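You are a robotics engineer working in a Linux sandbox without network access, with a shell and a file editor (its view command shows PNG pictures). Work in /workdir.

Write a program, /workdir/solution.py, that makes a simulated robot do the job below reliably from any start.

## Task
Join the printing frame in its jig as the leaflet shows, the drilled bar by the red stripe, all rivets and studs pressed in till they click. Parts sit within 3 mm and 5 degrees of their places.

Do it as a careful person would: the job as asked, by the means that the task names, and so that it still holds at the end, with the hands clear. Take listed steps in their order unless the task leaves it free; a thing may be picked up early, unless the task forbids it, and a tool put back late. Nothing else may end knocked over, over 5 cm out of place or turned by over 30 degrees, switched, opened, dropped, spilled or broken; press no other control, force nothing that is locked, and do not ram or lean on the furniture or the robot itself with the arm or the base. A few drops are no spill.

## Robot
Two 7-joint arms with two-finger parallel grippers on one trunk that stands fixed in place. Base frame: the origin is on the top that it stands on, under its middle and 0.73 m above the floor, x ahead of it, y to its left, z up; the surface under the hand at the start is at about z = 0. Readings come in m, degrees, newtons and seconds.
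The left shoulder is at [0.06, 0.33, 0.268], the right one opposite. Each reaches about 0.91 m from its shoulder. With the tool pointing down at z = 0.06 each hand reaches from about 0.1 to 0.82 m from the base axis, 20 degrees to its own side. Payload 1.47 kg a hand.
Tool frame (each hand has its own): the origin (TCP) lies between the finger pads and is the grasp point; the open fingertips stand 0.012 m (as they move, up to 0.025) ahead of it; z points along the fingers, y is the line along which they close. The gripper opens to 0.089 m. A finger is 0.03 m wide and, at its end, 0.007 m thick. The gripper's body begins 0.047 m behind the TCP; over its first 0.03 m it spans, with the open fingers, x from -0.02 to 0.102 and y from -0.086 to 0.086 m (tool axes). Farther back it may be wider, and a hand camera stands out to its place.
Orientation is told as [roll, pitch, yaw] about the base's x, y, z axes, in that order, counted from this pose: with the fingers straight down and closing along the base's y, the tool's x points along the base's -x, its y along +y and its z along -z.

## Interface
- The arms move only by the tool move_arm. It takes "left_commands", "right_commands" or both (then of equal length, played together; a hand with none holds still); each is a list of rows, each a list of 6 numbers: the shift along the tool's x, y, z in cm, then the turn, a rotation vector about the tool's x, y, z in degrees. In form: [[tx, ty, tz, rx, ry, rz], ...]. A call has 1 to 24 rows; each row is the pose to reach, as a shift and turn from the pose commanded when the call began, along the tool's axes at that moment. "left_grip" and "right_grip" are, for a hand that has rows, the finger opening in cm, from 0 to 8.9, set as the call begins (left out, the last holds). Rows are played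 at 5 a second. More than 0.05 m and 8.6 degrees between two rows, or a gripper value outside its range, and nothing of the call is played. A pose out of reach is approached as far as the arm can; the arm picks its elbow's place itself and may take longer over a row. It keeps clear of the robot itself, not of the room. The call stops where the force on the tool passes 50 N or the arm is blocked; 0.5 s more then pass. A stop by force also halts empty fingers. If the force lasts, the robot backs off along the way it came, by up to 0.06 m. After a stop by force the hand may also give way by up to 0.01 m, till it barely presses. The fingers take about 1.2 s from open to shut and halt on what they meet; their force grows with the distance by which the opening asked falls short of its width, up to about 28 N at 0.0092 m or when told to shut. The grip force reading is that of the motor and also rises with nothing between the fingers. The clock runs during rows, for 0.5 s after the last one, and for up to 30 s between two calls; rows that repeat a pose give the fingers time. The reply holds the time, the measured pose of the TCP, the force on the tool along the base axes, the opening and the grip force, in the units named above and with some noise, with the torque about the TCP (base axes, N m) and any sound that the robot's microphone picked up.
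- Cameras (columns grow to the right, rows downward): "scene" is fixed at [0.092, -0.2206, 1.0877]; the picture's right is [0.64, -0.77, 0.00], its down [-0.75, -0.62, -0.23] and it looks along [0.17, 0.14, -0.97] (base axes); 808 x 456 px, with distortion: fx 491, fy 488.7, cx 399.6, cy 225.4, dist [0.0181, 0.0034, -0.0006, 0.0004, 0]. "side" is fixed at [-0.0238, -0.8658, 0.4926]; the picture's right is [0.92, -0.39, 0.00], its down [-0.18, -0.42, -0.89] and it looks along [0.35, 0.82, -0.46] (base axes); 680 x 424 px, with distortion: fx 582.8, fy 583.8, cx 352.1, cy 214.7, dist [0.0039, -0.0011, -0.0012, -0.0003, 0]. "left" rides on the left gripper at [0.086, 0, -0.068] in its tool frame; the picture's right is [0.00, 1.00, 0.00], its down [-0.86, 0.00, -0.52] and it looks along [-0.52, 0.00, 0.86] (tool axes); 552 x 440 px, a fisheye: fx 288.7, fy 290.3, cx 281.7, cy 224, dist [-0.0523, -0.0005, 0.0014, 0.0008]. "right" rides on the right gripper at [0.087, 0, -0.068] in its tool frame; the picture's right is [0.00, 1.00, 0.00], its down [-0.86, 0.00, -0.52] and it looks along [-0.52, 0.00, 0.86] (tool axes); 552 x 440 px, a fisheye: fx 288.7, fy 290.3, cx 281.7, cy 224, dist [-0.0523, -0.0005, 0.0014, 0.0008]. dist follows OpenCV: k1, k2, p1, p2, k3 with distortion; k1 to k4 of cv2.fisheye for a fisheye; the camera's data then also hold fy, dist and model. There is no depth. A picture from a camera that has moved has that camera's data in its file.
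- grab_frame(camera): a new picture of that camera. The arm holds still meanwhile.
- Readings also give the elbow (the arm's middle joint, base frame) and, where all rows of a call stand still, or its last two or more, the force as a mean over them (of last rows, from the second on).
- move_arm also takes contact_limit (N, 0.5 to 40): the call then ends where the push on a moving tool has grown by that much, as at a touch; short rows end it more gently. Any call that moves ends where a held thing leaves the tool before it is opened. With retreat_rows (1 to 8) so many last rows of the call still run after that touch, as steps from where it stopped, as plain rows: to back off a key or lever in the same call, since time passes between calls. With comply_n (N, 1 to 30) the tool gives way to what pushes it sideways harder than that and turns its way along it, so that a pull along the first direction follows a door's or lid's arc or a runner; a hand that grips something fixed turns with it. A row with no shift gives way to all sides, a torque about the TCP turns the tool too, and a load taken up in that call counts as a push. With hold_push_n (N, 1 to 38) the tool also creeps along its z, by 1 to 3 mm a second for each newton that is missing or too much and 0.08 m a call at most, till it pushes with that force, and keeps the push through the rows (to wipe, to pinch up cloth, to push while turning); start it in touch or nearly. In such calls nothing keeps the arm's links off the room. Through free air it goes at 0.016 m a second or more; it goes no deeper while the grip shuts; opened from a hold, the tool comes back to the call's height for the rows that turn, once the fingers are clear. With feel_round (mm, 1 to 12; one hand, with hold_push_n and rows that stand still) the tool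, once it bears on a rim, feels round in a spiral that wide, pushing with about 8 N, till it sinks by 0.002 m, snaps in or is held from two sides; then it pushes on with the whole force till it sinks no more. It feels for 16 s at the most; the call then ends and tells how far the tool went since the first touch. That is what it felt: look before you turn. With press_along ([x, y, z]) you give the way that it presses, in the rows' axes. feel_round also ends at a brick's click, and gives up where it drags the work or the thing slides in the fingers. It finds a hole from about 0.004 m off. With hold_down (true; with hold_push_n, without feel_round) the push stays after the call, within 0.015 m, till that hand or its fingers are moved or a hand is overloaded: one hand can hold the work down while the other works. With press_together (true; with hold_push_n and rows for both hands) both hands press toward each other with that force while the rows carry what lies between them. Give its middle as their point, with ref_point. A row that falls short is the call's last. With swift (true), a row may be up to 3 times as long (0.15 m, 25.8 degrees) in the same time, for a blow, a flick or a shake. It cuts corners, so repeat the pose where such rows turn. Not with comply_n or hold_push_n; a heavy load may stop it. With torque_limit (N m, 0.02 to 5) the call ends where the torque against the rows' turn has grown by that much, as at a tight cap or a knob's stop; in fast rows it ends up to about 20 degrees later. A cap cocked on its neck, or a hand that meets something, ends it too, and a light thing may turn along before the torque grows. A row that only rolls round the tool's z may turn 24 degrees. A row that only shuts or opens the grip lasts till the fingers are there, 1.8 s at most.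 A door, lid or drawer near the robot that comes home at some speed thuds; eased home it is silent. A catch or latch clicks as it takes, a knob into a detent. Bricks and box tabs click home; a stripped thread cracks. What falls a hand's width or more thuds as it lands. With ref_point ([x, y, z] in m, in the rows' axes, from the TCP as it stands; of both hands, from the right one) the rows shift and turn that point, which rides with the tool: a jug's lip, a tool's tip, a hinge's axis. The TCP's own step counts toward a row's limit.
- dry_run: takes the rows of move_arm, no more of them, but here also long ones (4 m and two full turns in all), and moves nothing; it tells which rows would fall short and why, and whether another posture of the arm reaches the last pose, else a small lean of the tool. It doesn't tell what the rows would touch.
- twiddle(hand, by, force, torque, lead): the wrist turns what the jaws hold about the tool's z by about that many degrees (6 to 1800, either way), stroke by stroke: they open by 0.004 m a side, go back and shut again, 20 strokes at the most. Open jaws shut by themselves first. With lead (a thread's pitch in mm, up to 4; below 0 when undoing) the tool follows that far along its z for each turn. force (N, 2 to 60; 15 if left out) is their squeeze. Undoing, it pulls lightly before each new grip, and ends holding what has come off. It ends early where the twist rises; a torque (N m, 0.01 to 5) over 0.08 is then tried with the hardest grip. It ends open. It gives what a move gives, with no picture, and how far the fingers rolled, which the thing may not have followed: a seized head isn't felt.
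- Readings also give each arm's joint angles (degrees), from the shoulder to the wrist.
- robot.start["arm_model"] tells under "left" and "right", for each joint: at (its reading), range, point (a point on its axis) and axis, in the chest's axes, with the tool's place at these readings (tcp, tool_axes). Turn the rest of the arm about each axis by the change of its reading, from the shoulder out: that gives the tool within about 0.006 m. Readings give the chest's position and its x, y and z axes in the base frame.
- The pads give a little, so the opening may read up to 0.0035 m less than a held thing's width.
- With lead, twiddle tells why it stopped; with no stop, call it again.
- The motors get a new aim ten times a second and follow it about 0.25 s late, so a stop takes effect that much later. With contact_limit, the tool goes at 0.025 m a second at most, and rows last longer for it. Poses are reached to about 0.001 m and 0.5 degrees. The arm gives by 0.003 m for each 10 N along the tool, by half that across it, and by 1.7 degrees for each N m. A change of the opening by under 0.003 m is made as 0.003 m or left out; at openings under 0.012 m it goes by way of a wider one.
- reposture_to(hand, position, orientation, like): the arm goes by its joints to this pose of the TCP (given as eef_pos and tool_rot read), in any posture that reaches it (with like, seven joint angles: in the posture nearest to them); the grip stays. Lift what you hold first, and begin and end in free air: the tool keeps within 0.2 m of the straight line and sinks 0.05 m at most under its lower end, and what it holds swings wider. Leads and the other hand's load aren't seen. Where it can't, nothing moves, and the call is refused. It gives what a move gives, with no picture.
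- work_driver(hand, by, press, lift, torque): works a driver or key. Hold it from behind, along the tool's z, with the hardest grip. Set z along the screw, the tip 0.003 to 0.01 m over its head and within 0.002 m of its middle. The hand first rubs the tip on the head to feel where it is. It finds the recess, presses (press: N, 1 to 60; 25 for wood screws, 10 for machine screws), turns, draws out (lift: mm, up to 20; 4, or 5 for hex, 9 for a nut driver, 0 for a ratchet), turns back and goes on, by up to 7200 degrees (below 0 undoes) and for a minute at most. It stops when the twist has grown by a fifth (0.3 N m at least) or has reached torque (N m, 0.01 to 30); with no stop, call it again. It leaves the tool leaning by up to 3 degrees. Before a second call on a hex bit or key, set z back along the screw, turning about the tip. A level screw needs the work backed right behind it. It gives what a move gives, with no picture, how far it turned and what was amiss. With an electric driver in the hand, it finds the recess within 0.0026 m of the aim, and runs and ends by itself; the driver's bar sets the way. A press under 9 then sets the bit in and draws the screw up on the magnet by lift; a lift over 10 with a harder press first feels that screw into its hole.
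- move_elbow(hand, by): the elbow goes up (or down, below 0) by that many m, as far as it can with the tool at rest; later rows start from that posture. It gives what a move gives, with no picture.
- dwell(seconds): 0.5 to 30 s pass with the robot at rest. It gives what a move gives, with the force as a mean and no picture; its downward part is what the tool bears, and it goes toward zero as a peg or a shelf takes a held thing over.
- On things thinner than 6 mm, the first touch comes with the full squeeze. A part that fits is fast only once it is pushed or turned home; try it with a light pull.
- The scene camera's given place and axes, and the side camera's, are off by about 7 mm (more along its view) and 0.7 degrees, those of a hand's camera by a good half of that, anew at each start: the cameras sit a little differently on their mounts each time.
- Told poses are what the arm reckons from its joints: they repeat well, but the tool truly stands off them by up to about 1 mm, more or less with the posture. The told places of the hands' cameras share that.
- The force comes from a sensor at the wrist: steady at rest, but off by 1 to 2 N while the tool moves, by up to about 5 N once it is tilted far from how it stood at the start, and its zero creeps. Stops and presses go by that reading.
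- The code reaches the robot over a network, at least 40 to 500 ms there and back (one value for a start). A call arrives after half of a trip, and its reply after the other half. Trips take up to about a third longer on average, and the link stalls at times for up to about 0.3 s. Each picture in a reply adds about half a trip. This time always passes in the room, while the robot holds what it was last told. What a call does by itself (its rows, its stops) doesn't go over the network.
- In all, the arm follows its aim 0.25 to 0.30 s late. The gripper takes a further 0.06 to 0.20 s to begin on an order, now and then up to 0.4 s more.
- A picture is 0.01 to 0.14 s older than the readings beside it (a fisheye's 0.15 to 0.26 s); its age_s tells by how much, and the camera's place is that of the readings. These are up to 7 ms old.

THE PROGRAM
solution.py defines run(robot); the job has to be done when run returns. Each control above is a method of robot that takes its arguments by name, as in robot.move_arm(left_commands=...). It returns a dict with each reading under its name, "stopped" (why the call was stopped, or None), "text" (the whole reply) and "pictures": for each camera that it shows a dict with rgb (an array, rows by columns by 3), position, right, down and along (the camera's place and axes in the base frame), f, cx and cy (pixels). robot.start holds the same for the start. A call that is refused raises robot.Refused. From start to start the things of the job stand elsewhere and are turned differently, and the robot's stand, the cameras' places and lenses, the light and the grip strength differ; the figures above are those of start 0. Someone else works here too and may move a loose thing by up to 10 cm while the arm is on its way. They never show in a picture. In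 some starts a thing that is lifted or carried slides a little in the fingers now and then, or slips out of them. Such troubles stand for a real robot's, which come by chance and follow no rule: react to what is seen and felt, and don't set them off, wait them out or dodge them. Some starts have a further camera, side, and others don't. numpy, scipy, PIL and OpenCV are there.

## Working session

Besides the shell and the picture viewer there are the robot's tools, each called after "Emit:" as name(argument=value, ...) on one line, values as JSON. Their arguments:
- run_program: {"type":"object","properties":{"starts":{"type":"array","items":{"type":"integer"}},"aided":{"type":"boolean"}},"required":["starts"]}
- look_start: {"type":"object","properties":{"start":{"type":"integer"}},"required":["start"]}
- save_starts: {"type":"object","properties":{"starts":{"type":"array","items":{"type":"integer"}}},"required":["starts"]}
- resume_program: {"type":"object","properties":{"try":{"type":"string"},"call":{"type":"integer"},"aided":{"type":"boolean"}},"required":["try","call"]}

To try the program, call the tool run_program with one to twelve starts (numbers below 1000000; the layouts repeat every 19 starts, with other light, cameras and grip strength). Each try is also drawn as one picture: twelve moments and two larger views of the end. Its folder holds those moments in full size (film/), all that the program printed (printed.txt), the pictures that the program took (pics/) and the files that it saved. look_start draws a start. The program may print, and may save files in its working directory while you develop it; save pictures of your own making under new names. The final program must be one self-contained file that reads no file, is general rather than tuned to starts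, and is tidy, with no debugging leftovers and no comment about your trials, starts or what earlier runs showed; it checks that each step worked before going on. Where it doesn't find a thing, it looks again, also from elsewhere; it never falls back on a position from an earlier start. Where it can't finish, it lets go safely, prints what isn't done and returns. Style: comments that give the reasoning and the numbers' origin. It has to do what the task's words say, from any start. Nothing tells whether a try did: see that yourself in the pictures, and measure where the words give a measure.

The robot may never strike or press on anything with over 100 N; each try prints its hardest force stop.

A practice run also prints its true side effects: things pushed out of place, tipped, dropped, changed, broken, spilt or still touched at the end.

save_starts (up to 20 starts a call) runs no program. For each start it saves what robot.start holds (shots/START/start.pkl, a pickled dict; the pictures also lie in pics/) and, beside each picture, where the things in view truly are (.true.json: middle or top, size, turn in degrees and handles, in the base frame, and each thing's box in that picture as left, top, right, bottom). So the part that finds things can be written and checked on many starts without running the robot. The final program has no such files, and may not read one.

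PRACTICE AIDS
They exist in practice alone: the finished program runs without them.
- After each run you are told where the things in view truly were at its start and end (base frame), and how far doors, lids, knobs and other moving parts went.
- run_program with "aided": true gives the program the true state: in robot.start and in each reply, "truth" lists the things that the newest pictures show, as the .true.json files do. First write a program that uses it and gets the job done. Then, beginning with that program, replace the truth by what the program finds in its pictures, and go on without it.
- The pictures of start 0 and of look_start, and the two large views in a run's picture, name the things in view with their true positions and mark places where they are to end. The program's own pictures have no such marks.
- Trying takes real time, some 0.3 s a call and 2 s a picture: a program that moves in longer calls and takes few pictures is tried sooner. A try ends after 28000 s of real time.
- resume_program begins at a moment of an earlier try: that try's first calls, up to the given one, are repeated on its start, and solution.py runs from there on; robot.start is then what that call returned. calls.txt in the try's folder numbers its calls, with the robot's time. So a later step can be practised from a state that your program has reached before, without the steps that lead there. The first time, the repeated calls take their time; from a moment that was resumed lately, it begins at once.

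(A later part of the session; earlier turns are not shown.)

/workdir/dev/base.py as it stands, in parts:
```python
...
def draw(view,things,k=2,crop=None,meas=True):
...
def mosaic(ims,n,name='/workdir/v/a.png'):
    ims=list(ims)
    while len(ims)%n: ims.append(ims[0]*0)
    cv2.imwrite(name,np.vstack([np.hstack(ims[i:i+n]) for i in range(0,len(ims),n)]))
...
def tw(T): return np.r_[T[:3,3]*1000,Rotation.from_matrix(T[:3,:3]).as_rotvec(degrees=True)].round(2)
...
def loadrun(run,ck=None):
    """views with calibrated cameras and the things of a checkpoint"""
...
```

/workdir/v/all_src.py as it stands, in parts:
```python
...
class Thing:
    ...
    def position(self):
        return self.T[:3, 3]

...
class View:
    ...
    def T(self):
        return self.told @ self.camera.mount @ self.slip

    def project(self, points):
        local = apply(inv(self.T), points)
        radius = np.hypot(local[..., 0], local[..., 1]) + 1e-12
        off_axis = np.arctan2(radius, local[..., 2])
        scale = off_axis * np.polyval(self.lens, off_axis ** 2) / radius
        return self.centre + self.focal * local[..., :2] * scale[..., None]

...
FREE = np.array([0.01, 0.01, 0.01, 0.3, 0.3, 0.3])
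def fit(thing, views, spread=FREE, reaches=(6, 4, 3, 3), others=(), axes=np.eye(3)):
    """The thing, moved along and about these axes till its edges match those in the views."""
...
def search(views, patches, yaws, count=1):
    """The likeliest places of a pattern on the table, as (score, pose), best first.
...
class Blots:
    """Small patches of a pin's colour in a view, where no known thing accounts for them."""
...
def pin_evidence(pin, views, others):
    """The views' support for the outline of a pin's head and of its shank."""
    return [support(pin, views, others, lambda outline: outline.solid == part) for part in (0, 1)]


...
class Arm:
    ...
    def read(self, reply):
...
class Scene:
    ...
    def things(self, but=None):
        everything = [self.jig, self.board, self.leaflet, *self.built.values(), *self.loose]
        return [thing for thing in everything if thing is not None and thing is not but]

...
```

```bash
cd /workdir && cat src/dd_find.py; sed -n 477,495p runs/011_start14/trace.txt | cut -c1-220
```

```text
# ---------------------------------------------------------------------------
# Finding things
# ---------------------------------------------------------------------------

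TABLE = ((0.0, 0.72), (-0.62, 0.56))  # its extent in x and y
CELL = 3 * MM


def plan_map(views, material, points):
    """How much the views agree that the material is at these points, and how many see each."""
    total, count = 0, 0
    for view in views:
        pixels = view.project(points)
        seen = view.sample(view.clear(), pixels)
        total, count = total + seen * view.sample(view.map(material), pixels), count + seen
    return total / np.maximum(count, 1), count


def grid(area, z, cell=CELL):
    x, y = np.meshgrid(*(np.arange(low, high, cell) for low, high in area))
    return np.dstack([x, y, np.full(x.shape, z)])


def search(views, patches, yaws, count=1):
    """The likeliest places of a pattern on the table, as (score, pose), best first.

    A patch is a level rectangle in mm: (material, z, x range, y range, weight).
    """
    layers = {(material, z): plan_map(views, material, grid(TABLE, z * MM))[0] for material, z, *_ in patches}
    size = int(max(np.hypot(np.abs(xs).max(), np.abs(ys).max()) for _, _, xs, ys, _ in patches) * MM / CELL) + 2
    cells = grid([(-size, size + 1)] * 2, 0, 1) * CELL / MM
    scores = []
    for yaw in yaws:
        x, y, _ = np.moveaxis(cells @ rot(Z, yaw), -1, 0)
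        kernels = dict.fromkeys(layers, 0)
        for material, z, xs, ys, weight in patches:
            inside = step(np.minimum(np.minimum(x - min(xs), max(xs) - x), np.minimum(y - min(ys), max(ys) - y)), -1.5, 1.5)
            kernels[material, z] = kernels[material, z] + weight * inside / inside.sum()
        scores.append(sum(cv2.filter2D(layers[key], -1, kernel, borderType=cv2.BORDER_CONSTANT)
                          for key, kernel in kernels.items()))
    best, turn = np.max(scores, axis=0), np.argmax(scores, axis=0)
    peaks = np.argwhere(best == cv2.dilate(best, np.ones((7, 7))))
    places = grid(TABLE, 0)
    return [(best[i, j], upright(*places[i, j], yaws[turn[i, j]]))
            for i, j in peaks[np.argsort(-best[tuple(peaks.T)])[:count]]]


def find_jig(views):
    """The jig, by its yellow stops round a blue plate and by the stripe, or None."""
    patches = [("red", PLATE, (-65, 65), (110, 122), 0.35), ("plate", PLATE, (-90, 90), (-65, 65), 0.25)]
    for i, j in itertools.product((-1, 1), repeat=2):
        patches.append(("yellow", 26, (94 * i, 128 * i), (106 * j, 116 * j), 0.08))
        patches.append(("yellow", 26, (131 * i, 141 * i), (69 * j, 103 * j), 0.08))
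    score, T = search(views, patches, np.arange(0, 360, 4))[0]
    return fit(Thing("jig", JIG, T), views, FLAT, (14, 10, 6, 4, 3)) if score > 0.45 else None


def find_board(views):
    """The rivets' board, a light block on a dark base, or None."""
    patches = [("wood", 33, (-46, 46), (-86, 86), 0.6), ("timber", 9, (-66, 66), (-106, 106), 0.4)]
    for side in (-1, 1):
        patches.append(("timber", 9, (76 * side, 96 * side), (-100, 100), -0.25))
        patches.append(("timber", 9, (-60, 60), (116 * side, 136 * side), -0.25))
    score, T = search(views, patches, np.arange(0, 180, 4))[0]
    board = fit(Thing("board", RIVET_BOARD, T), views, FLAT, (12, 8, 5, 3))
    return board if score > 0.4 and support(board, views) > 0.3 else None


def find_leaflet(views):
    """The leaflet, which faces the robot from the back of the table, or None.

    Its paper is lighter or darker than the table, as the light falls. So the search goes by the
    step in brightness across its four edges, which has one sign along an edge.
    """
    foot, top = LEAFLET[0].corners[:2]
    across, up = np.array([-2 * foot[0], 0, 0]), top - foot
    share = np.linspace(0.05, 0.95, 10)[:, None]
    edges = np.array([foot + share * across, top + share * across, foot + share * up, foot + across + share * up])
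    inward = 4 * MM * unit(np.array([up, -up, across, -across]))[:, None]
    images = [np.log(view.colour.mean(2) + 0.1) for view in views]

    def ranked(xs, ys, yaws):
        places, rows = np.array(list(itertools.product(xs, ys, [0]))), []
        for yaw in yaws:
            points = places[:, None, None, None] + np.array([edges + inward, edges - inward]) @ rot(Z, yaw).T
            score = 0
            for view, image in zip(views, images):
                pixels = view.project(points)
                light, seen = view.sample(image, pixels), view.sample(view.clear(), pixels).min(1)
                score += np.abs((seen * np.clip((light[:, 0] - light[:, 1]) / 0.1, -1, 1)).sum(2)).sum(1)
            rows += [(score[k], *places[k, :2], yaw) for k in np.argsort(-score)[:3]]
        return sorted(rows, reverse=True)

    rough = ranked(np.arange(0.42, 0.62, 0.005), np.arange(-0.2, 0.15, 0.007), np.arange(-110, -69, 1.5))
    fine = np.arange(-2, 3)
    score, x, y, yaw = max(ranked(x + 2 * MM * fine, y + 2 * MM * fine, yaw + 0.5 * fine)[0] for _, x, y, yaw in rough[:12])
    note('leaflet', np.round([score, x, y, yaw], 3))
    return Thing("leaflet", LEAFLET, upright(x, y, 0, yaw)) if score > 8 * len(views) else None


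def find_bars(views, known, spot, radius, count):
    """Up to `count` bars round a spot, besides the known things, however they have come to lie."""
    candidates = []
    # Their tops are this high on the table, on the timber board or the jig's plate, and on other things.
    for half, top in itertools.product((130, 105), (25, 34, 46, 58)):
        patches = [("wood", top, (4 - half, half - 4), (-11, 11), 1.0)]
        for side in (-1, 1):
            patches.append(("wood", top, (-half, half), (16 * side, 24 * side), -0.4))
            patches.append(("wood", top, ((half + 5) * side, (half + 20) * side), (-11, 11), -0.1))
        candidates += [(score, half, shifted(T, (top - 12) * MM * Z))
                       for score, T in search(views, patches, np.arange(0, 180, 3), 12)
                       if score > 0.2 and np.abs(T[:3, 3] - spot)[:2].max() < radius]
    bars, tried = [], []
    for score, _, T in sorted(candidates, key=lambda candidate: -candidate[0]):
        others, spine = [*known, *bars], np.outer(np.linspace(-75 * MM, 75 * MM, 16), X)
        taken = [np.median(thing.gap(apply(T, spine))) < 3 * MM for thing in others if thing.kind != "jig"]
        if any(taken) or any(apart(T, U)[0] < 0.025 and abs(T[:3, 0] @ U[:3, 0]) > 0.98 for U in tried):
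            continue
        if len(bars) == count or len(tried) == count + 8:
            break
        # The length that the search preferred isn't trusted: every kind of bar is tried at the
        # best place that was found for its own length, on each of its four faces.
        fits = []
        for kind, solids in BARS.items():
            near = [(other, U) for other, half, U in candidates if (half == 105) == (kind == "short bar")
                    and abs((U[:3, 3] - T[:3, 3]) @ T[:3, 1]) < 12 * MM and apart(U, T)[0] < 0.06]
            for roll in (0, 90, 180, 270) if near else ():
                U = max(near, key=lambda candidate: candidate[0])[1] @ pose(axes=rot(X, roll))
                bar = fit(Thing(kind, solids, U), views, FREE, (10, 6, 3), others)
                fits.append((bar_evidence(bar, views, others), bar))
        bar = fit(max(fits, key=lambda entry: entry[0])[1], views, FREE, (4, 3, 3), others)
        note('  bar', tw(bar.T), ' '.join('%s%.1f' % (b.kind[0], e) for e, b in fits), round(score, 2), round(support(bar, views, others), 2))
        tried.append(T)
        if room_around(apply(bar.T, spine), 0, others) > 5 * MM and support(bar, views, others) > 0.55:
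            bars.append(bar)
    return bars


def bar_evidence(bar, views, others):
    """How well the views bear a bar out. Its ends and holes tell most about its kind and side."""
    outlines = [Outline(view, bar, others).measure(3) for view in views]
    hits, local, material = (np.concatenate(part) for part in
                             zip(*[(o.hits(), o.local, o.material) for o in outlines]))
    telling = (np.abs(local[:, 0]) > half_length(bar) - 28 * MM) | (material == "hole")
    # A bar on its back looks much like an upright one 12 mm lower, but bars seldom float.
    foot = bar.corners()[:, 2].min() / MM
    return ((hits - 0.4) * np.where(telling, 3, 1)).sum() / 100 - 0.25 * max(foot - 14, -2 - foot, 0)


class Blots:
    """Small patches of a pin's colour in a view, where no known thing accounts for them."""

    def __init__(self, view, material, known):
        self.view, self.map = view, view.map(material)
        height, width = self.map.shape
        pixels = np.mgrid[:width:2, :height:2].T + 0.5
        depth, what = view.cast(pixels.reshape(-1, 2), known + view.held)

        def full_size(values):
            small = cv2.erode(values.astype(np.float32).reshape(pixels.shape[:2]), np.ones((3, 3)))
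            return cv2.resize(small, (width, height), interpolation=cv2.INTER_NEAREST)

        depth[np.isin(what, (material, "hole", "paper"))] = 0  # the leaflet has pictures of pins
        self.depth = full_size(np.minimum(depth, 9)) * view.clear()
        if material == "black":
            # Shade can be as dark as a rivet, but not much darker than everything round it.
            # On the jig's dark plate, it is the hue that tells.
            around = cv2.morphologyEx(view.colour, cv2.MORPH_CLOSE, np.ones((45, 45)))
            darker = step((view.colour / (around + 0.01)).min(2), 0.85, 0.62)
            self.map = self.map * np.where(full_size(what == "plate"), 1 - view.map("plate"), darker)

    def at(self, pixels, distance):
        """The likeness at these pixels, and whether something so far away would show there."""
        seen = self.view.sample(self.depth, pixels) > distance - 5 * MM
        return self.view.sample(self.map, pixels) * seen, seen

    def at_points(self, points):
        return self.at(self.view.project(points), np.linalg.norm(points - self.view.T[:3, 3], axis=-1))

    def match(self, heads, tips, radius):
        """-1 to 1: how well pins from these heads to these tips would fill the blots, and no more."""
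        distance = np.linalg.norm(heads - self.view.T[:3, 3], axis=-1)[:, None]
        scale = self.view.focal[0] / distance
        head = self.view.project(heads)
        shank = self.view.project(tips) - head
        length = np.linalg.norm(shank, axis=1, keepdims=True) + 1e-9
        along = shank / length * scale
        across = along[:, ::-1] * [1, -1]
        rim = radius + 3 * MM
        waist = head + along * np.maximum(0.8 * length / scale, rim)
        inside = [head + side * (radius - 2.5 * MM) * across for side in (-1, 1)] + [head - 3 * MM * along]
        inside += [head + share * shank for share in (0.45, 0.7, 0.92)]
        outside = [head + side * rim * across for side in (-1, 1)] + [waist + side * 7 * MM * across for side in (-1, 1)]
        outside += [head - rim * along, head + along * np.maximum(length / scale + 5 * MM, rim)]
        filled, seen = self.at(np.stack(inside, 1), distance)
        spilt, _ = self.at(np.stack(outside, 1), distance)
        return (filled + 0.5 * ~seen).mean(1) - seen.mean(1) * spilt.mean(1)


def pin_at(kind, head, direction):
    """A pin with the middle of its head here and its shank pointing this way."""
    axes = axes_from(-direction, np.cross(direction, [0.6, 0.8, 0.01]))
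    return Thing(kind, PINS[kind], pose(head + HEAD_MIDDLE * direction, axes))


def pin_evidence(pin, views, others):
    """The views' support for the outline of a pin's head and of its shank."""
    return [support(pin, views, others, lambda outline: outline.solid == part) for part in (0, 1)]


def pins_in_holes(views, places, known):
    """The pins that stand in holes at these places, which are on the wood's top."""
    pins = []
    for place in places:
        tries = [Thing(kind, solids, pose(place)) for kind, solids in PINS.items()]
        for pin in tries:
            least = [view.sample(view.map(pin.solids[0].material), view.project(place + 8 * MM * Z))
                     for view in views if view.sees(place + 8 * MM * Z)]
            if least and np.median(least) > 0.5:
                pin = fit(pin, views, FREE * [0.2, 0.2, 0.2, HELD, HELD, HELD], (6, 4, 3), known)
                if pin_evidence(pin, views, known)[0] > 0.45 and np.linalg.norm(pin.position - place) < 5 * MM:
                    pins.append(pin)
    return pins


def loose_pin(views, kind, known, spot, radius):
    """The likeliest pin of a kind that lies about round a spot, besides the known things, or None."""
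    rise = np.linspace(-0.9, 1, 160)  # directions that are spread evenly, by the golden angle
    turn = 2.39996 * np.arange(160)
    directions = np.column_stack([np.sqrt(1 - rise ** 2) * np.cos(turn), np.sqrt(1 - rise ** 2) * np.sin(turn), rise])
    model = Thing(kind, PINS[kind], np.eye(4))
    width, length = pin_size(model)
    blots = [Blots(view, model.solids[0].material, known) for view in views]

    def clearance(points):
        return np.minimum(points[:, 2], room_around(points[:, None], 0, known))

    # A head can only be where all views that see the place show its colour, and it lies on something.
    area = [(max(at - radius, low), min(at + radius, high)) for at, (low, high) in zip(spot, TABLE)]
    heads = np.array([grid(area, z, 2 * MM) for z in np.arange(4 * MM, 56 * MM, 2 * MM)]).reshape(-1, 3)
    lookers = np.zeros(len(heads))
    for blot in blots:
        colour, seen = blot.at_points(heads)
        heads, lookers = (values[(colour > 0.4) | ~seen] for values in (heads, lookers + seen))
    heads = heads[lookers >= 2]
    height = clearance(heads)
    heads, height = (values[(height > 3.5 * MM) & (height < 22 * MM)] for values in (heads, height))
    if not len(heads):
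        return None
    scores = []
    for direction in directions:
        tips = heads + (length + HEAD_MIDDLE) * direction
        match = np.mean([blot.match(heads, tips, width / 2) for blot in blots], axis=0)
        scores.append(match - (clearance(tips) < -2 * MM))
    scores = np.transpose(scores) - np.maximum(height - 11 * MM, 0)[:, None] / 0.05
    best, most = None, 0.9
    for _ in range(6):
        i, k = np.unravel_index(scores.argmax(), scores.shape)
        if scores[i, k] < 0.45 or most > 1.35:
            break
        guess = pin_at(kind, heads[i], directions[k])
        pin = fit(guess, views, FREE * [0.3, 0.3, 0.3, 1, 1, 1], (5, 4, 3, 3), known)
        evidence = pin_evidence(pin, views, known)
        note('  pin', np.round(heads[i] / MM), directions[k].round(2), scores[i, k].round(2), np.round(evidence, 2), tw(pin.T)[:3], (-pin.T[:3, 2]).round(2))
        scores[np.ix_(np.linalg.norm(heads - heads[i], axis=1) < 8 * MM, directions @ directions[k] > 0.8)] = -1
        if evidence[0] > 0.35 and sum(evidence) > most:
            best, most = pin, sum(evidence)
    return best
  # 331 ===== second rivet 1 t=573
  [332 repo r t=576/656 p=[378.6, -245.3, 105.7] r=[0.2, -11.9, 149.9] F=[0.0, 0.2, 0.0] w=0.0/21 q=[2, -9, 9, 147, 11, 51, 33] dq=4  ]
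  [333 dwel r t=578/657 p=[378.7, -245.1, 105.7] r=[0.2, -11.9, 150.0] F=[0.1, 0.3, 0.1] w=0.0/20 q=[2, -9, 9, 147, 11, 51, 33] {'seconds': 0.5} ]
  [334 picture 70 right]
  [335 repo r t=581/661 p=[372.6, -237.3, 105.7] r=[0.3, -12.0, -60.0] F=[-0.2, -0.2, -0.2] w=0.0/20 q=[18, -17, 4, 158, -17, 39, -85] dq=3  ]
  [336 dwel r t=582/661 p=[372.7, -237.3, 105.7] r=[0.3, -12.0, -60.2] F=[-0.2, -0.1, -0.1] w=0.0/20 q=[18, -17, 4, 158, -17, 39, -85] {'seconds': 0.5} ]
  [337 picture 71 right]
  [338 repo r t=587/666 p=[371.7, -246.6, 105.9] r=[0.1, -12.1, 59.9] F=[0.1, 0.0, 0.1] w=0.0/20 q=[7, -22, 4, 163, 20, 32, 115] dq=0  ]
  [339 dwel r t=588/667 p=[371.8, -246.5, 105.9] r=[0.0, -12.1, 60.0] F=[0.1, 0.1, 0.1] w=0.0/20 q=[7, -22, 4, 163, 20, 32, 115] {'seconds': 0.5} ]
  [340 picture 72 right]
  # 340 board [-0.5, 0.5, 0.2, -0.1, 0.2, -0.1] support 0.82
  # 340   pin [ 372. -241.   10.] [ 0.91  0.39 -0.15] 0.73 [0.19 0.17] [376.5, -238.9, 8.6] [0.93 0.37 0.  ]
  # 340   pin [ 370. -239.   10.] [-0.82  0.42 -0.39] 0.72 [0.31 0.16] [366.1, -236.6, 7.2] [-0.84  0.46 -0.28]
  # 340   pin [ 372. -239.    4.] [ 0.15 -0.31  0.94] 0.67 [0.29 0.24] [372.1, -241.6, 11.4] [ 0.24 -0.29  0.93]
  # 340   pin [ 364. -241.    8.] [ 0.91  0.39 -0.15] 0.67 [0.09 0.1 ] [370.0, -238.6, 9.2] [ 0.84  0.49 -0.23]
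  # 340   pin [ 368. -237.    8.] [ 0.74 -0.67 -0.03] 0.66 [0.38 0.19] [373.3, -242.1, 8.4] [ 0.74 -0.68 -0.01]
  # 340   pin [ 376. -237.    4.] [-0.93  0.33 -0.14] 0.65 [0.14 0.17] [370.2, -234.4, 5.0] [-0.96  0.26 -0.11]
  # 340 TROUBLE a rivet isn't where it was
  # 340 ===== second rivet 2 t=588
```

```bash
cd /workdir && cat src/d_vision.py
```

```text
# ---------------------------------------------------------------------------
# Pictures
# ---------------------------------------------------------------------------

def step(value, low, high):
    return np.clip((value - low) / (high - low), 0, 1)


def likeness(colour, material):
    """0 to 1: how much a colour looks like the material. The table's grey is (1, 1, 1)."""
    r, g, b = np.moveaxis(colour, -1, 0)
    light = (r + g + b) / 3
    green, blue = (g + 0.01) / (r + 0.01), (b + 0.01) / (r + 0.01)
    if material == "yellow":
        return step(blue, 0.62, 0.36) * step(green, 0.66, 0.76)
    if material == "red":
        return step(green, 0.68, 0.46)
    if material == "plate":
        return step(blue, 1.06, 1.17)
    if material == "black":
        # Dark and colourless; in deep shade it takes on the tint of what is near.
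        grey = np.maximum(step(blue, 0.74, 0.95), 0.6 * step(light, 0.16, 0.08))
        return step(light, 0.72, 0.45) * grey * (1 - step(blue, 1.12, 1.22) * step(light, 0.3, 0.5))
    if material == "hole":
        return step(light, 0.62, 0.32)
    timber = step(blue, 0.9, 0.76) * step(green, 0.5, 0.62)
    return timber * step(light, 0.3, 0.95) * step(blue, 0.3, 0.42) if material == "wood" else timber


def table_grey(rgb):
    """The table's colour in a wide picture, where it is the commonest nearly grey one."""
    pixels = rgb.reshape(-1, 3)[::5].astype(float)
    light = pixels.mean(1)
    tint = pixels / np.maximum(light, 1)[:, None]
    lit = (light > 90) & (light < 200)
    grey = np.median(tint[lit & (np.abs(tint - 1).max(1) < 0.16)], axis=0)
    for _ in range(4):
        alike = lit & (np.abs(tint - grey).max(1) < 0.04)
        grey = np.median(tint[alike], axis=0)
    return grey * np.median(light[alike])


class Camera:
    """What is learnt about a hand's camera: its colour cast and how it really sits on its mount."""

    def __init__(self, rgb):
        self.grey = table_grey(rgb).astype(np.float32)
        self.mount = np.eye(4)


class View:
    """A picture of a hand's fisheye camera, with the tool's pose and opening at that time."""

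    def __init__(self, camera, picture, tool, opening):
        self.camera, self.tool, self.opening = camera, tool, opening
        axes = np.column_stack([picture["right"], picture["down"], picture["along"]])
        self.told = pose(picture["position"], Rotation.from_matrix(axes).as_matrix())
        self.slip = np.eye(4)  # the arm's own error in this posture, where it has been found
        self.focal = np.array([picture["f"], picture["fy"]])
        self.centre = np.array([picture["cx"], picture["cy"]])
        self.lens = np.r_[picture["dist"][::-1], 1]
        rgb = np.asarray(picture["rgb"], np.float32)
        self.colour = cv2.GaussianBlur(rgb, (0, 0), 0.8) / camera.grey
        self.held = []  # what the fingers held
        self.maps, self.masked_for = {}, None

    @property
    def T(self):
        return self.told @ self.camera.mount @ self.slip

    def project(self, points):
        local = apply(inv(self.T), points)
        radius = np.hypot(local[..., 0], local[..., 1]) + 1e-12
        off_axis = np.arctan2(radius, local[..., 2])
        scale = off_axis * np.polyval(self.lens, off_axis ** 2) / radius
        return self.centre + self.focal * local[..., :2] * scale[..., None]

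    def rays(self, pixels):
        flat = (np.asarray(pixels, float) - self.centre) / self.focal
        radius = np.linalg.norm(flat, axis=-1) + 1e-12
        off_axis = radius
        for _ in range(6):
            off_axis = radius / np.polyval(self.lens, np.minimum(off_axis, 1.5) ** 2)
        local = np.concatenate([flat * (np.sin(off_axis) / radius)[..., None], np.cos(off_axis)[..., None]], -1)
        return local @ self.T[:3, :3].T

    def sample(self, image, pixels):
        """The image at these pixels, interpolated."""
        count = pixels[..., 0].size
        grid = np.zeros((count // 1024 + 1, 1024, 2), np.float32)
        grid.reshape(-1, 2)[:count] = pixels.reshape(-1, 2)
        values = cv2.remap(image, grid, None, cv2.INTER_LINEAR)
        return values.reshape((-1,) + image.shape[2:])[:count].reshape(pixels.shape[:-1] + image.shape[2:])

    def map(self, material):
        if material not in self.maps:
            self.maps[material] = likeness(self.colour, material).astype(np.float32)
        return self.maps[material]

    def clear(self):
        """1 where the picture shows the room, 0 on the gripper and outside the lens's circle."""
        if self.masked_for is not self.camera.mount:
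            self.masked_for = self.camera.mount
            height, width = self.colour.shape[:2]
            pixels = np.mgrid[:width:2, :height:2].T + 0.5
            gripper = Thing("gripper", gripper_shape(self.opening, with_camera=False), self.tool)
            free = np.isinf(self.cast(pixels.reshape(-1, 2), [gripper])[0]).reshape(pixels.shape[:2])
            free &= np.linalg.norm(pixels - self.centre, axis=2) < 280
            mask = cv2.resize(free.astype(np.uint8), (width, height), interpolation=cv2.INTER_NEAREST)
            mask[[0, -1]] = mask[:, [0, -1]] = 0
            self.maps["clear"] = cv2.erode(mask, np.ones((5, 5), np.uint8)).astype(np.float32)
        return self.maps["clear"]

    def sees(self, points):
        return self.sample(self.clear(), self.project(points)) > 0.5

    def cast(self, pixels, things):
        """Distance and material of what the models put at each pixel."""
        rays = self.rays(pixels)
        depth, material = np.full(len(rays), np.inf), np.full(len(rays), "", object)
        for thing in things:
            origin, local = apply(inv(thing.T), self.T[:3, 3]), rays @ thing.T[:3, :3]
            for solid in thing.solids:
                t = solid.entry(origin, local)
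                material[t < depth] = solid.material
                depth = np.minimum(depth, t)
        return depth, material


# ---------------------------------------------------------------------------
# Fitting shapes to pictures by their edges
# ---------------------------------------------------------------------------

class Outline:
    """Points on the edges of a thing that a view should show, and where it does show them."""

    SPACING = 3.0  # pixels

    def __init__(self, view, thing, others=(), masked=True):
        self.view, self.thing = view, thing
        eye = apply(inv(thing.T), view.T[:3, 3])
        parts = [self.points_of(k, solid, eye) for k, solid in enumerate(thing.solids)]
        self.local, along, inward, self.crease, self.lit, self.solid, self.edge = map(np.concatenate, zip(*parts))
        world = apply(thing.T, self.local)
        self.pixel = view.project(world)
        tangent = unit(view.project(apply(thing.T, self.local + 1e-4 * along)) - self.pixel + 1e-12)
        self.normal = tangent[:, ::-1] * [1, -1]
        inner = view.project(apply(thing.T, self.local + 1e-4 * inward)) - self.pixel
        self.normal *= np.where((inner * self.normal).sum(1) > 0, -1, 1)[:, None]
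        self.material = np.array([solid.material for solid in thing.solids], object)[self.solid]
        seam = np.zeros(len(world), bool)
        for k, solid in enumerate(thing.solids):
            seam |= (self.solid != k) & (self.material == solid.material) & (solid.gap(self.local) < 0.05 * MM)
        self.keep(~seam & (view.sees(world) | (not masked)))
        # An edge counts where nothing hides it and another material lies beyond it.
        things = [thing, *others, *view.held]
        distance = np.linalg.norm(apply(thing.T, self.local) - view.T[:3, 3], axis=1)
        front, _ = view.cast(self.pixel, things)
        _, inside = view.cast(self.pixel - 1.5 * self.normal, things)
        behind, outside = view.cast(self.pixel + 1.5 * self.normal, things)
        open_beyond = (outside != self.material) & (behind > distance - 4 * MM)
        # The dim sides of wood can't be told from a wooden board behind them.
        lost = (self.material == "wood") & ~self.lit & (view.sample(view.map("timber"), self.pixel + 4 * self.normal) > 0.5)
        self.keep((front > distance - 1.5 * MM) & (inside == self.material) & (self.crease | open_beyond) & ~lost)

    def points_of(self, number, solid, eye):
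        facing = solid.planes[:, :3] @ eye + solid.planes[:, 3] > 0
        first, second = facing[solid.edges[:, 2]], facing[solid.edges[:, 3]]
        # Wood has too little contrast in its outline alone. Its upper faces are lit best, so the
        # sharp edges between those and the sides show as well.
        normals = solid.planes[solid.edges[:, 2:], :3]
        rise = normals @ self.thing.T[2, :3]
        lit = ((rise > 0.75) & np.column_stack([first, second])).any(1) & (solid.material == "wood")
        crease = first & second & lit
        chosen = np.flatnonzero((first != second) | crease)
        a, b = solid.corners[solid.edges[chosen, 0]], solid.corners[solid.edges[chosen, 1]]
        length = np.linalg.norm(np.subtract(*self.view.project(apply(self.thing.T, [a, b]))), axis=1)
        count = np.clip(np.round(length / self.SPACING), 1, 60).astype(int)
        index = np.repeat(np.arange(len(chosen)), count)
        share = (np.arange(len(index)) - np.repeat(np.cumsum(count) - count, count) + 0.5) / count[index]
        local = a[index] + share[:, None] * (b - a)[index]
        edge = chosen[index]
        lower_face = normals[edge, rise[edge].argmin(1)]
        inward = np.where(crease[edge, None], -lower_face, unit(solid.middle - local))
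        return local, unit(b - a)[index], inward, crease[edge], lit[edge], np.full(len(edge), number), edge

    def keep(self, mask):
        for name in ("local", "crease", "lit", "solid", "edge", "pixel", "normal", "material"):
            setattr(self, name, getattr(self, name)[mask])

    def measure(self, reach):
        """Searches `reach` pixels to both sides for the real edges: their offset and how sure it is."""
        steps = np.arange(-reach - 3, reach + 3.1, 0.5)
        tangent = self.normal[:, ::-1] * [1, -1]
        line = self.pixel[:, None] + steps[:, None] * self.normal[:, None]
        colour = np.mean([self.view.sample(self.view.colour, line + side * tangent[:, None])
                          for side in (-1, 0, 1)], axis=0)
        change = colour[:, 4:-8] - colour[:, 8:-4]  # inside minus outside, a pixel to each side
        slope = np.linalg.norm(change, axis=2)
        inside, outside = colour[:, 2:-10], colour[:, 10:-2]
        dimming = change.mean(2) / (colour[:, 6:-6].mean(2) + 0.15)
        strength = np.zeros_like(slope)
        for material in set(self.material):
            rows = self.material == material
            name = "timber" if material == "wood" else material
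            strength[rows] = np.maximum(likeness(inside[rows], name) - likeness(outside[rows], name), 0)
        strength *= step(slope / (colour[:, 6:-6].mean(2) + 0.15), 0.03, 0.25)
        # Lit wood also ends where it gets darker, and black where it gets lighter or bluer.
        shaded = self.lit[:, None] * step(dimming, 0.02, 0.25) * likeness(inside, "timber")
        bluer = 0.5 * (likeness(outside, "plate") - likeness(inside, "plate"))
        lighter = ((self.material == "black")[:, None] * likeness(inside, "black")
                   * np.maximum(step(-dimming, 0.1, 0.5), bluer))
        strength = np.max([strength, shaded, lighter], axis=0)
        # The edge lies where the colour changes fastest; of several, the nearer is likelier.
        peak = (slope[:, 1:-1] >= slope[:, :-2]) & (slope[:, 1:-1] > slope[:, 2:])
        places = steps[7:-7]
        best = (peak * np.sqrt(strength[:, 1:-1]) * np.exp(-(places / reach) ** 2)).argmax(1)
        rows = np.arange(len(best))
        before, here, after = (slope[rows, best + k] for k in range(3))
        self.offset = places[best] + np.clip(0.25 * (before - after) / (before - 2 * here + after - 1e-9), -0.25, 0.25)
        self.sure = peak[rows, best] * step(strength[rows, best + 1], 0.02, 0.4)
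        self.found = self.pixel + self.offset[:, None] * self.normal
        return self

    def errors(self):
        """Offsets of the found edges as things stand now, and their change as a point moves."""
        world = apply(self.thing.T, self.local)
        pixel = self.view.project(world)
        rate = np.column_stack([((self.view.project(world + 1e-5 * axis) - pixel) * self.normal).sum(1) / 1e-5
                                for axis in (X, Y, Z)])
        return ((self.found - pixel) * self.normal).sum(1), rate, world

    def weights(self, error, reach):
        return self.sure / (1 + (error / max(0.6, 0.25 * reach)) ** 2) ** 2

    def hits(self):
        return self.sure * np.exp(-(self.offset / 1.3) ** 2)


# How far a thing may be off along and about x, y and z (m, rad) when its fit begins.
HELD = 1e-6
FLAT = np.array([0.01, 0.01, HELD, HELD, HELD, 0.1])  # it can only have slid on what it lies on
FREE = np.array([0.01, 0.01, 0.01, 0.3, 0.3, 0.3])


def fit(thing, views, spread=FREE, reaches=(6, 4, 3, 3), others=(), axes=np.eye(3)):
    """The thing, moved along and about these axes till its edges match those in the views."""
    thing, total = thing.at(thing.T), np.zeros(6)
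    for reach in reaches:
        outlines = [Outline(view, thing, others).measure(reach) for view in views]
        for _ in range(3):
            H, g = np.diag(1 / spread ** 2), -total / spread ** 2
            for outline in outlines:
                error, rate, world = outline.errors()
                J = np.hstack([rate @ axes, np.cross(world - thing.position, rate) @ axes])
                weighted = J.T * outline.weights(error, reach)
                H, g = H + weighted @ J, g + weighted @ error
            change = np.linalg.solve(H, g)
            total += change
            frame = pose(thing.position, axes)
            thing.T = frame @ nudge(change) @ inv(frame) @ thing.T
    return thing


def support(thing, views, others=(), where=None):
    """The share of the thing's visible edge points at which the views do show an edge."""
    hits = []
    for view in views:
        outline = Outline(view, thing, others).measure(3)
        hits.append(outline.hits() if where is None else outline.hits()[where(outline)])
    hits = np.concatenate(hits)
    return hits.sum() / (len(hits) + 10)


def best_fit(guesses, views, spread, reaches, others, axes=np.eye(3), enough=0.7):
    """The best supported of the fits that begin at these guesses, and its support."""
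    best, most = None, -1
    for guess in guesses:
        thing = fit(guess, views, spread, reaches, others, axes)
        share = support(thing, views, others)
        if share > most + 0.03:
            best, most = thing, share
        if most > enough:
            break
    return best, most


def calibrate(camera, views, jig):
    """Finds how the camera sits on the hand, and the jig's pose, from pictures of the jig.

    The fingers, which are in every picture, tell where the camera is; the jig, seen from several
    sides, tells how it is turned. Each picture may be off by the arm's own error.
    """
    spread = np.r_[[3 * MM] * 2, 5 * MM, [0.006] * 3, 10 * FLAT, np.tile([0.5 * MM] * 3 + [0.002] * 3, len(views))]
    total = np.zeros(len(spread))
    for reach in (16, 12, 8, 6, 4, 3, 3):
        outlines = []
        for k, view in enumerate(views):
            fingers = Thing("fingers", finger_shape(view.opening), view.tool)
            tips = Outline(view, fingers, masked=False)
            tips.keep(tips.local[:, 2] > fingertip(view.opening) - 22 * MM)
            outlines += [(k, tips.measure(reach)), (k, Outline(view, jig).measure(reach))]
        for _ in range(3):
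            H, g = np.diag(1 / spread ** 2), -total / spread ** 2
            for k, outline in outlines:
                view, on_jig = outline.view, outline.thing is jig
                slip, view.slip = view.slip, view.slip if on_jig else np.eye(4)
                error, rate, world = outline.errors()
                turned_rate = rate @ view.T[:3, :3]
                J = np.zeros((len(error), len(spread)))
                J[:, :6] = -np.hstack([turned_rate, np.cross(apply(inv(view.T), world), turned_rate)])
                view.slip = slip
                if on_jig:
                    rate = rate @ jig.T[:3, :3]
                    J[:, 6:12] = np.hstack([rate, np.cross(outline.local, rate)])
                    J[:, 12 + 6 * k:18 + 6 * k] = J[:, :6]
                weighted = J.T * outline.weights(error, reach)
                H, g = H + weighted @ J, g + weighted @ error
            change = np.linalg.solve(H, g)
            total += change
            camera.mount = camera.mount @ nudge(change[:6])
            jig.T = jig.T @ nudge(change[6:12])
            for k, view in enumerate(views):
                view.slip = view.slip @ nudge(change[12 + 6 * k:18 + 6 * k])
```

```bash
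cd /workdir && cat > dev/t19.py <<'EOF'
exec(open('/workdir/dev/base.py').read())
st,V,sc=loadrun('011_start14',331)
print([(t.kind,tw(t.T)) for t in sc.loose])
pin=[t for t in sc.loose if abs(t.position[1]+0.242)<0.01][0]
print([t for t in V[70].truth or []][:1])
ims=[draw(V[k],[],k=3,crop=(pin.position,420)) for k in (70,71,72)]
ims+=[draw(V[k],[pin],k=3,crop=(pin.position,420)) for k in (70,71,72)]
for k in (70,71,72):
    b=Blots(V[k],'black',sc.things(but=pin)); m=cv2.resize((b.map*255*(0.3+0.7*(b.depth>0))).astype(np.uint8),None,fx=3,fy=3); c=(V[k].project(pin.position)+0.5)*3
    ims.append(cv2.cvtColor(cv2.getRectSubPix(m,(420,420),(float(c[0]),float(c[1]))),cv2.COLOR_GRAY2BGR))
mosaic(ims,3)
EOF
python dev/t19.py
```

```text
[('stud', array([ 465.28, -367.21,   32.47,   -0.  ,   -0.  ,    0.  ])), ('stud', array([ 464.16, -307.1 ,   32.55,    0.  ,   -0.  ,    0.  ])), ('rivet', array([ 374.78, -242.  ,    7.01,   39.38,  -81.89,  -96.99])), ('rivet', array([ 348.67, -475.71,    7.17,  -72.38,   33.  ,  -57.93])), ('rivet', array([ 328.76, -418.56,    8.87,  -33.36,  116.78,  -80.15]))]
[]
```

View /workdir/v/a.png

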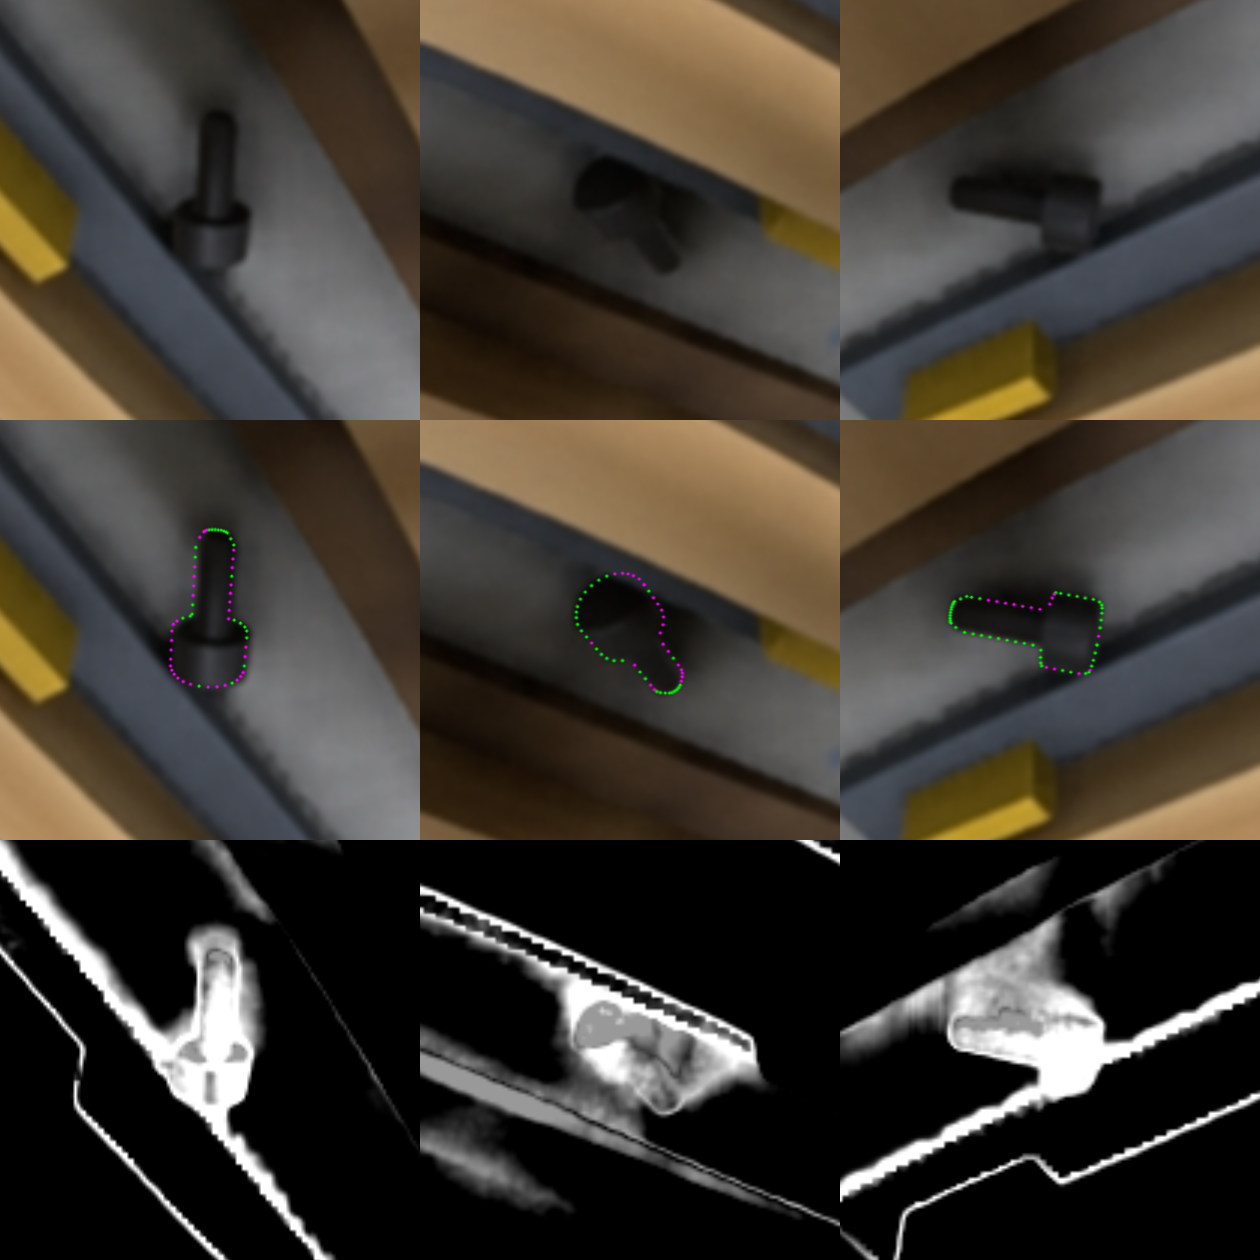

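```bash
cd /workdir && cat > dev/t19.py <<'EOF'
exec(open('/workdir/dev/base.py').read())
st,V,sc=loadrun('011_start14',331)
pin=[t for t in sc.loose if abs(t.position[1]+0.242)<0.01][0]; known=sc.things(but=pin)
L=open('/workdir/runs/011_start14/trace.txt').read().split('\n')
sets=[]
for i,l in enumerate(L):
    if 'TROUBLE a rivet' in l:
        ks=[int(m.group(1)) for m in (re.search(r'picture (\d+)',x) for x in L[i-20:i]) if m]; sets.append(ks[-3:])
for ks in sets[:9]:
    vs=[V[k] for k in ks]
    out=[]
    for re_ in ((5,4,3,3),(8,6,4,3,3)):
        p=fit(pin,vs,FREE*[0.3,0.3,0.3,1,1,1],re_,known); out.append((tw(p.T)[:3],(-p.T[:3,2]).round(2),np.round(pin_evidence(p,vs,known),2)))
    print(ks,*out)
EOF
python dev/t19.py;  sed -n 1074,1113p runs/011_start14/trace.txt | cut -c1-220
```

```text
[70, 71, 72] (array([ 374.4 , -242.64,    7.51]), array([ 0.82, -0.54, -0.21]), array([0.5 , 0.59])) (array([ 374.41, -242.64,    7.51]), array([ 0.82, -0.54, -0.21]), array([0.5 , 0.59]))
[91, 92, 93] (array([ 374.35, -242.47,    7.32]), array([ 0.82, -0.54, -0.21]), array([0.6 , 0.62])) (array([ 374.35, -242.47,    7.31]), array([ 0.82, -0.54, -0.21]), array([0.6 , 0.62]))
[101, 102, 103] (array([ 374.35, -242.48,    7.26]), array([ 0.81, -0.54, -0.22]), array([0.57, 0.53])) (array([ 374.35, -242.52,    7.29]), array([ 0.81, -0.54, -0.22]), array([0.56, 0.53]))
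[111, 112, 113] (array([ 374.29, -242.36,    7.43]), array([ 0.81, -0.55, -0.21]), array([0.62, 0.48])) (array([ 374.3 , -242.35,    7.42]), array([ 0.81, -0.55, -0.21]), array([0.62, 0.48]))
[121, 122, 123] (array([ 374.36, -242.28,    7.11]), array([ 0.81, -0.54, -0.21]), array([0.55, 0.58])) (array([ 374.36, -242.28,    7.12]), array([ 0.81, -0.55, -0.21]), array([0.55, 0.58]))
[131, 132, 133] (array([ 374.39, -242.33,    7.2 ]), array([ 0.81, -0.54, -0.21]), array([0.61, 0.51])) (array([ 374.38, -242.33,    7.2 ]), array([ 0.81, -0.54, -0.21]), array([0.62, 0.51]))
[141, 142, 143] (array([ 374.48, -242.36,    7.34]), array([ 0.82, -0.54, -0.21]), array([0.53, 0.59])) (array([ 374.49, -242.35,    7.33]), array([ 0.81, -0.54, -0.21]), array([0.52, 0.59]))
[151, 152, 153] (array([ 374.42, -242.46,    7.36]), array([ 0.81, -0.54, -0.22]), array([0.57, 0.58])) (array([ 374.43, -242.44,    7.34]), array([ 0.81, -0.54, -0.21]), array([0.58, 0.58]))
[161, 162, 163] (array([ 374.39, -242.45,    7.04]), array([ 0.81, -0.54, -0.21]), array([0.63, 0.5 ])) (array([ 374.4 , -242.46,    7.03]), array([ 0.81, -0.54, -0.21]), array([0.62, 0.51]))
  # 678 board [-0.6, 0.5, -0.4, -0.3, 0.1, 0.0] support 0.86
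  # 678   pin [ 366. -241.    4.] [ 0.82 -0.09  0.57] 0.75 [0.08 0.06] [369.9, -241.7, 6.8] [ 0.79 -0.1   0.6 ]
  # 678   pin [ 366. -241.    6.] [ 0.91  0.39 -0.15] 0.7 [0.13 0.04] [370.5, -238.0, 4.2] [ 0.87  0.43 -0.22]
  # 678   pin [ 368. -237.    6.] [ 0.74 -0.67 -0.03] 0.67 [0.53 0.61] [374.4, -242.5, 7.3] [ 0.82 -0.54 -0.21]
  # 678   pin [ 374. -241.   12.] [ 0.46 -0.71 -0.53] 0.66 [0.2  0.05] [375.8, -243.4, 8.7] [ 0.42 -0.82 -0.4 ]
  # 678   pin [ 370. -245.    6.] [ 0.04  0.96 -0.27] 0.65 [0.18 0.09] [370.6, -239.5, 5.6] [ 0.03  0.89 -0.45]
  # 678   pin [ 372. -241.   16.] [-0.03  0.74 -0.67] 0.64 [0.09 0.06] [372.2, -238.2, 11.0] [-0.1   0.86 -0.5 ]
  # 678   pin [ 384. -235.    4.] [0.98 0.18 0.01] 0.59 [0.05 0.06] [388.4, -233.8, 4.2] [ 0.97  0.21 -0.08]
  # 678   pin [ 386. -241.    4.] [-1.   -0.01 -0.04] 0.49 [0.16 0.02] [380.7, -242.2, 4.9] [-0.96  0.18 -0.2 ]
  # 678   pin [ 384. -235.    4.] [ 0.13 -0.97 -0.22] 0.48 [0.13 0.06] [385.8, -238.9, 3.4] [ 0.08 -0.95 -0.3 ]
  # 678   pin [ 384. -235.    4.] [-0.75 -0.64  0.15] 0.47 [0.03 0.12] [379.7, -236.6, 5.1] [-0.71 -0.67  0.22]
  # 678   pin [ 384. -235.    6.] [-0.16 -0.64  0.75] 0.46 [0.04 0.21] [381.3, -239.3, 10.4] [-0.17 -0.75  0.64]
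  # 678 pin [374.7, -242.2, 6.8] -> [374.4, -242.5, 7.3] [ 0.82 -0.54 -0.21] [0.53 0.61]
  # 678 drag [378.3, -235.7, 41.1] [-29.  -8.   0.] [ 1. -0.  0.]
  [679 move r t=1196/1270 p=[370.7, -239.6, 105.7] r=[0.1, -12.0, -32.3] F=[0.0, 0.1, 0.1] w=0.0/23 q=[19, -21, 1, 162, -17, 32, -114] {'right_grip': 0} ] err=[0.2, -0.3, 0.2, 0.1, -0.1, -0.3]
  [680 repo r t=1199/1272 p=[378.0, -235.7, 101.6] r=[0.0, 0.1, -179.9] F=[0.0, -0.1, 0.3] w=0.0/22 q=[15, -14, 2, 155, 0, 39, 16] dq=1  ]
  [681 move r t=1202/1274 p=[377.9, -236.0, 53.2] r=[0.0, 0.1, -179.9] F=[-0.3, 0.3, 0.3] w=0.0/23 q=[15, -6, 2, 157, 0, 28, 16] {'contact_limit': 8} ] err=[-0.4, -0.3, 0.1, 0.0, -0.1, 0.1]
  [682 move r t=1207/1277 p=[378.1, -235.4, 41.6] r=[0.0, 0.0, -179.8] F=[-0.3, 0.3, 1.1] w=0.0/23 q=[15, -3, 2, 157, 0, 26, 16] {'contact_limit': 2} stopped in row 22 (right hand): touch] err=[-0.2, 0.3, 0.0, 0.0, 0.0, 
  [683 move r t=1208/1278 p=[378.1, -235.3, 41.5] r=[0.0, 0.0, -179.8] F=[-1.1, 0.4, 3.1] w=0.0/23 q=[15, -3, 2, 157, 0, 26, 16]  ] err=[-0.2, 0.4, 1.1, 0.0, 0.0, 0.2]
  [684 move r t=1212/1281 p=[348.6, -243.4, 40.6] r=[0.0, 0.1, -179.8] F=[-0.3, 0.2, 0.4] w=0.0/23 q=[15, -8, 2, 163, 0, 25, 16] {'contact_limit': 10} ] err=[-0.7, 0.0, 0.2, 0.0, -0.1, 0.2]
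  [685 move r t=1213/1282 p=[349.1, -243.7, 100.8] r=[0.0, 0.2, -179.8] F=[-0.4, 0.2, 0.3] w=0.0/23 q=[15, -21, 2, 161, 1, 40, 16]  ] err=[-0.2, -0.3, 0.4, 0.0, -0.2, 0.2]
  # 685 ===== third rivet 10 t=1213
  [686 repo r t=1215/1284 p=[360.7, -251.8, 105.7] r=[0.1, -11.8, 99.0] F=[-0.5, 0.4, 0.2] w=0.0/22 q=[8, -19, 0, 158, 18, 42, 76] dq=2  ]
  [687 dwel r t=1216/1284 p=[360.6, -251.7, 105.6] r=[0.1, -11.8, 99.0] F=[-0.5, 0.5, 0.1] w=0.0/22 q=[8, -19, 0, 158, 18, 42, 76] {'seconds': 0.5} ]
  [688 picture 174 right]
  [689 repo r t=1220/1287 p=[362.0, -241.7, 106.1] r=[0.0, -12.0, -111.0] F=[-0.4, 0.4, 0.4] w=0.0/23 q=[17, -12, 5, 151, -10, 50, -40] dq=0  ]
  [690 dwel r t=1221/1288 p=[362.0, -241.7, 106.0] r=[-0.1, -12.0, -111.0] F=[-0.5, 0.4, 0.2] w=0.0/22 q=[17, -12, 5, 151, -10, 50, -40] {'seconds': 0.5} ]
  [691 picture 175 right]
  [692 repo r t=1224/1290 p=[355.1, -244.7, 106.2] r=[0.0, -12.2, -21.0] F=[-0.6, 0.5, 0.3] w=0.0/22 q=[22, -26, -3, 167, -18, 31, -125] dq=1  ]
  [693 dwel r t=1225/1291 p=[355.1, -244.7, 106.2] r=[0.0, -12.1, -21.1] F=[-0.5, 0.5, 0.2] w=0.0/22 q=[22, -26, -3, 167, -18, 31, -125] {'seconds': 0.5} ]
  [694 picture 176 right]
  # 694 board [0.2, -0.2, 0.1, 0.0, 0.1, -0.0] support 0.86
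  # 694   pin [ 365. -243.    4.] [0.92 0.3  0.26] 0.69 [0.11 0.07] [369.3, -241.5, 6.5] [0.9  0.34 0.28]
  # 694   pin [ 365. -241.    6.] [ 0.93 -0.37  0.07] 0.69 [0.26 0.31] [370.8, -242.9, 8.1] [ 0.83 -0.55 -0.08]
  # 694   pin [ 371. -241.   12.] [-0.82  0.42 -0.39] 0.67 [0.15 0.09] [367.0, -239.0, 9.6] [-0.74  0.54 -0.4 ]
  # 694   pin [ 371. -235.    6.] [ 0.06 -0.53  0.84] 0.66 [0.09 0.29] [372.1, -237.8, 9.1] [-0.1  -0.48  0.87]
  # 694   pin [ 367. -243.   10.] [ 0.6   0.66 -0.46] 0.65 [0.32 0.12] [370.7, -238.5, 9.0] [ 0.61  0.66 -0.44]
  # 694   pin [ 371. -245.   10.] [-0.16  0.89 -0.42] 0.64 [0.24 0.06] [369.9, -240.2, 8.0] [ 0.01  0.84 -0.54]
  # 694 TROUBLE a rivet isn't where it was
  # 694 ===== third rivet 11 t=1225
```

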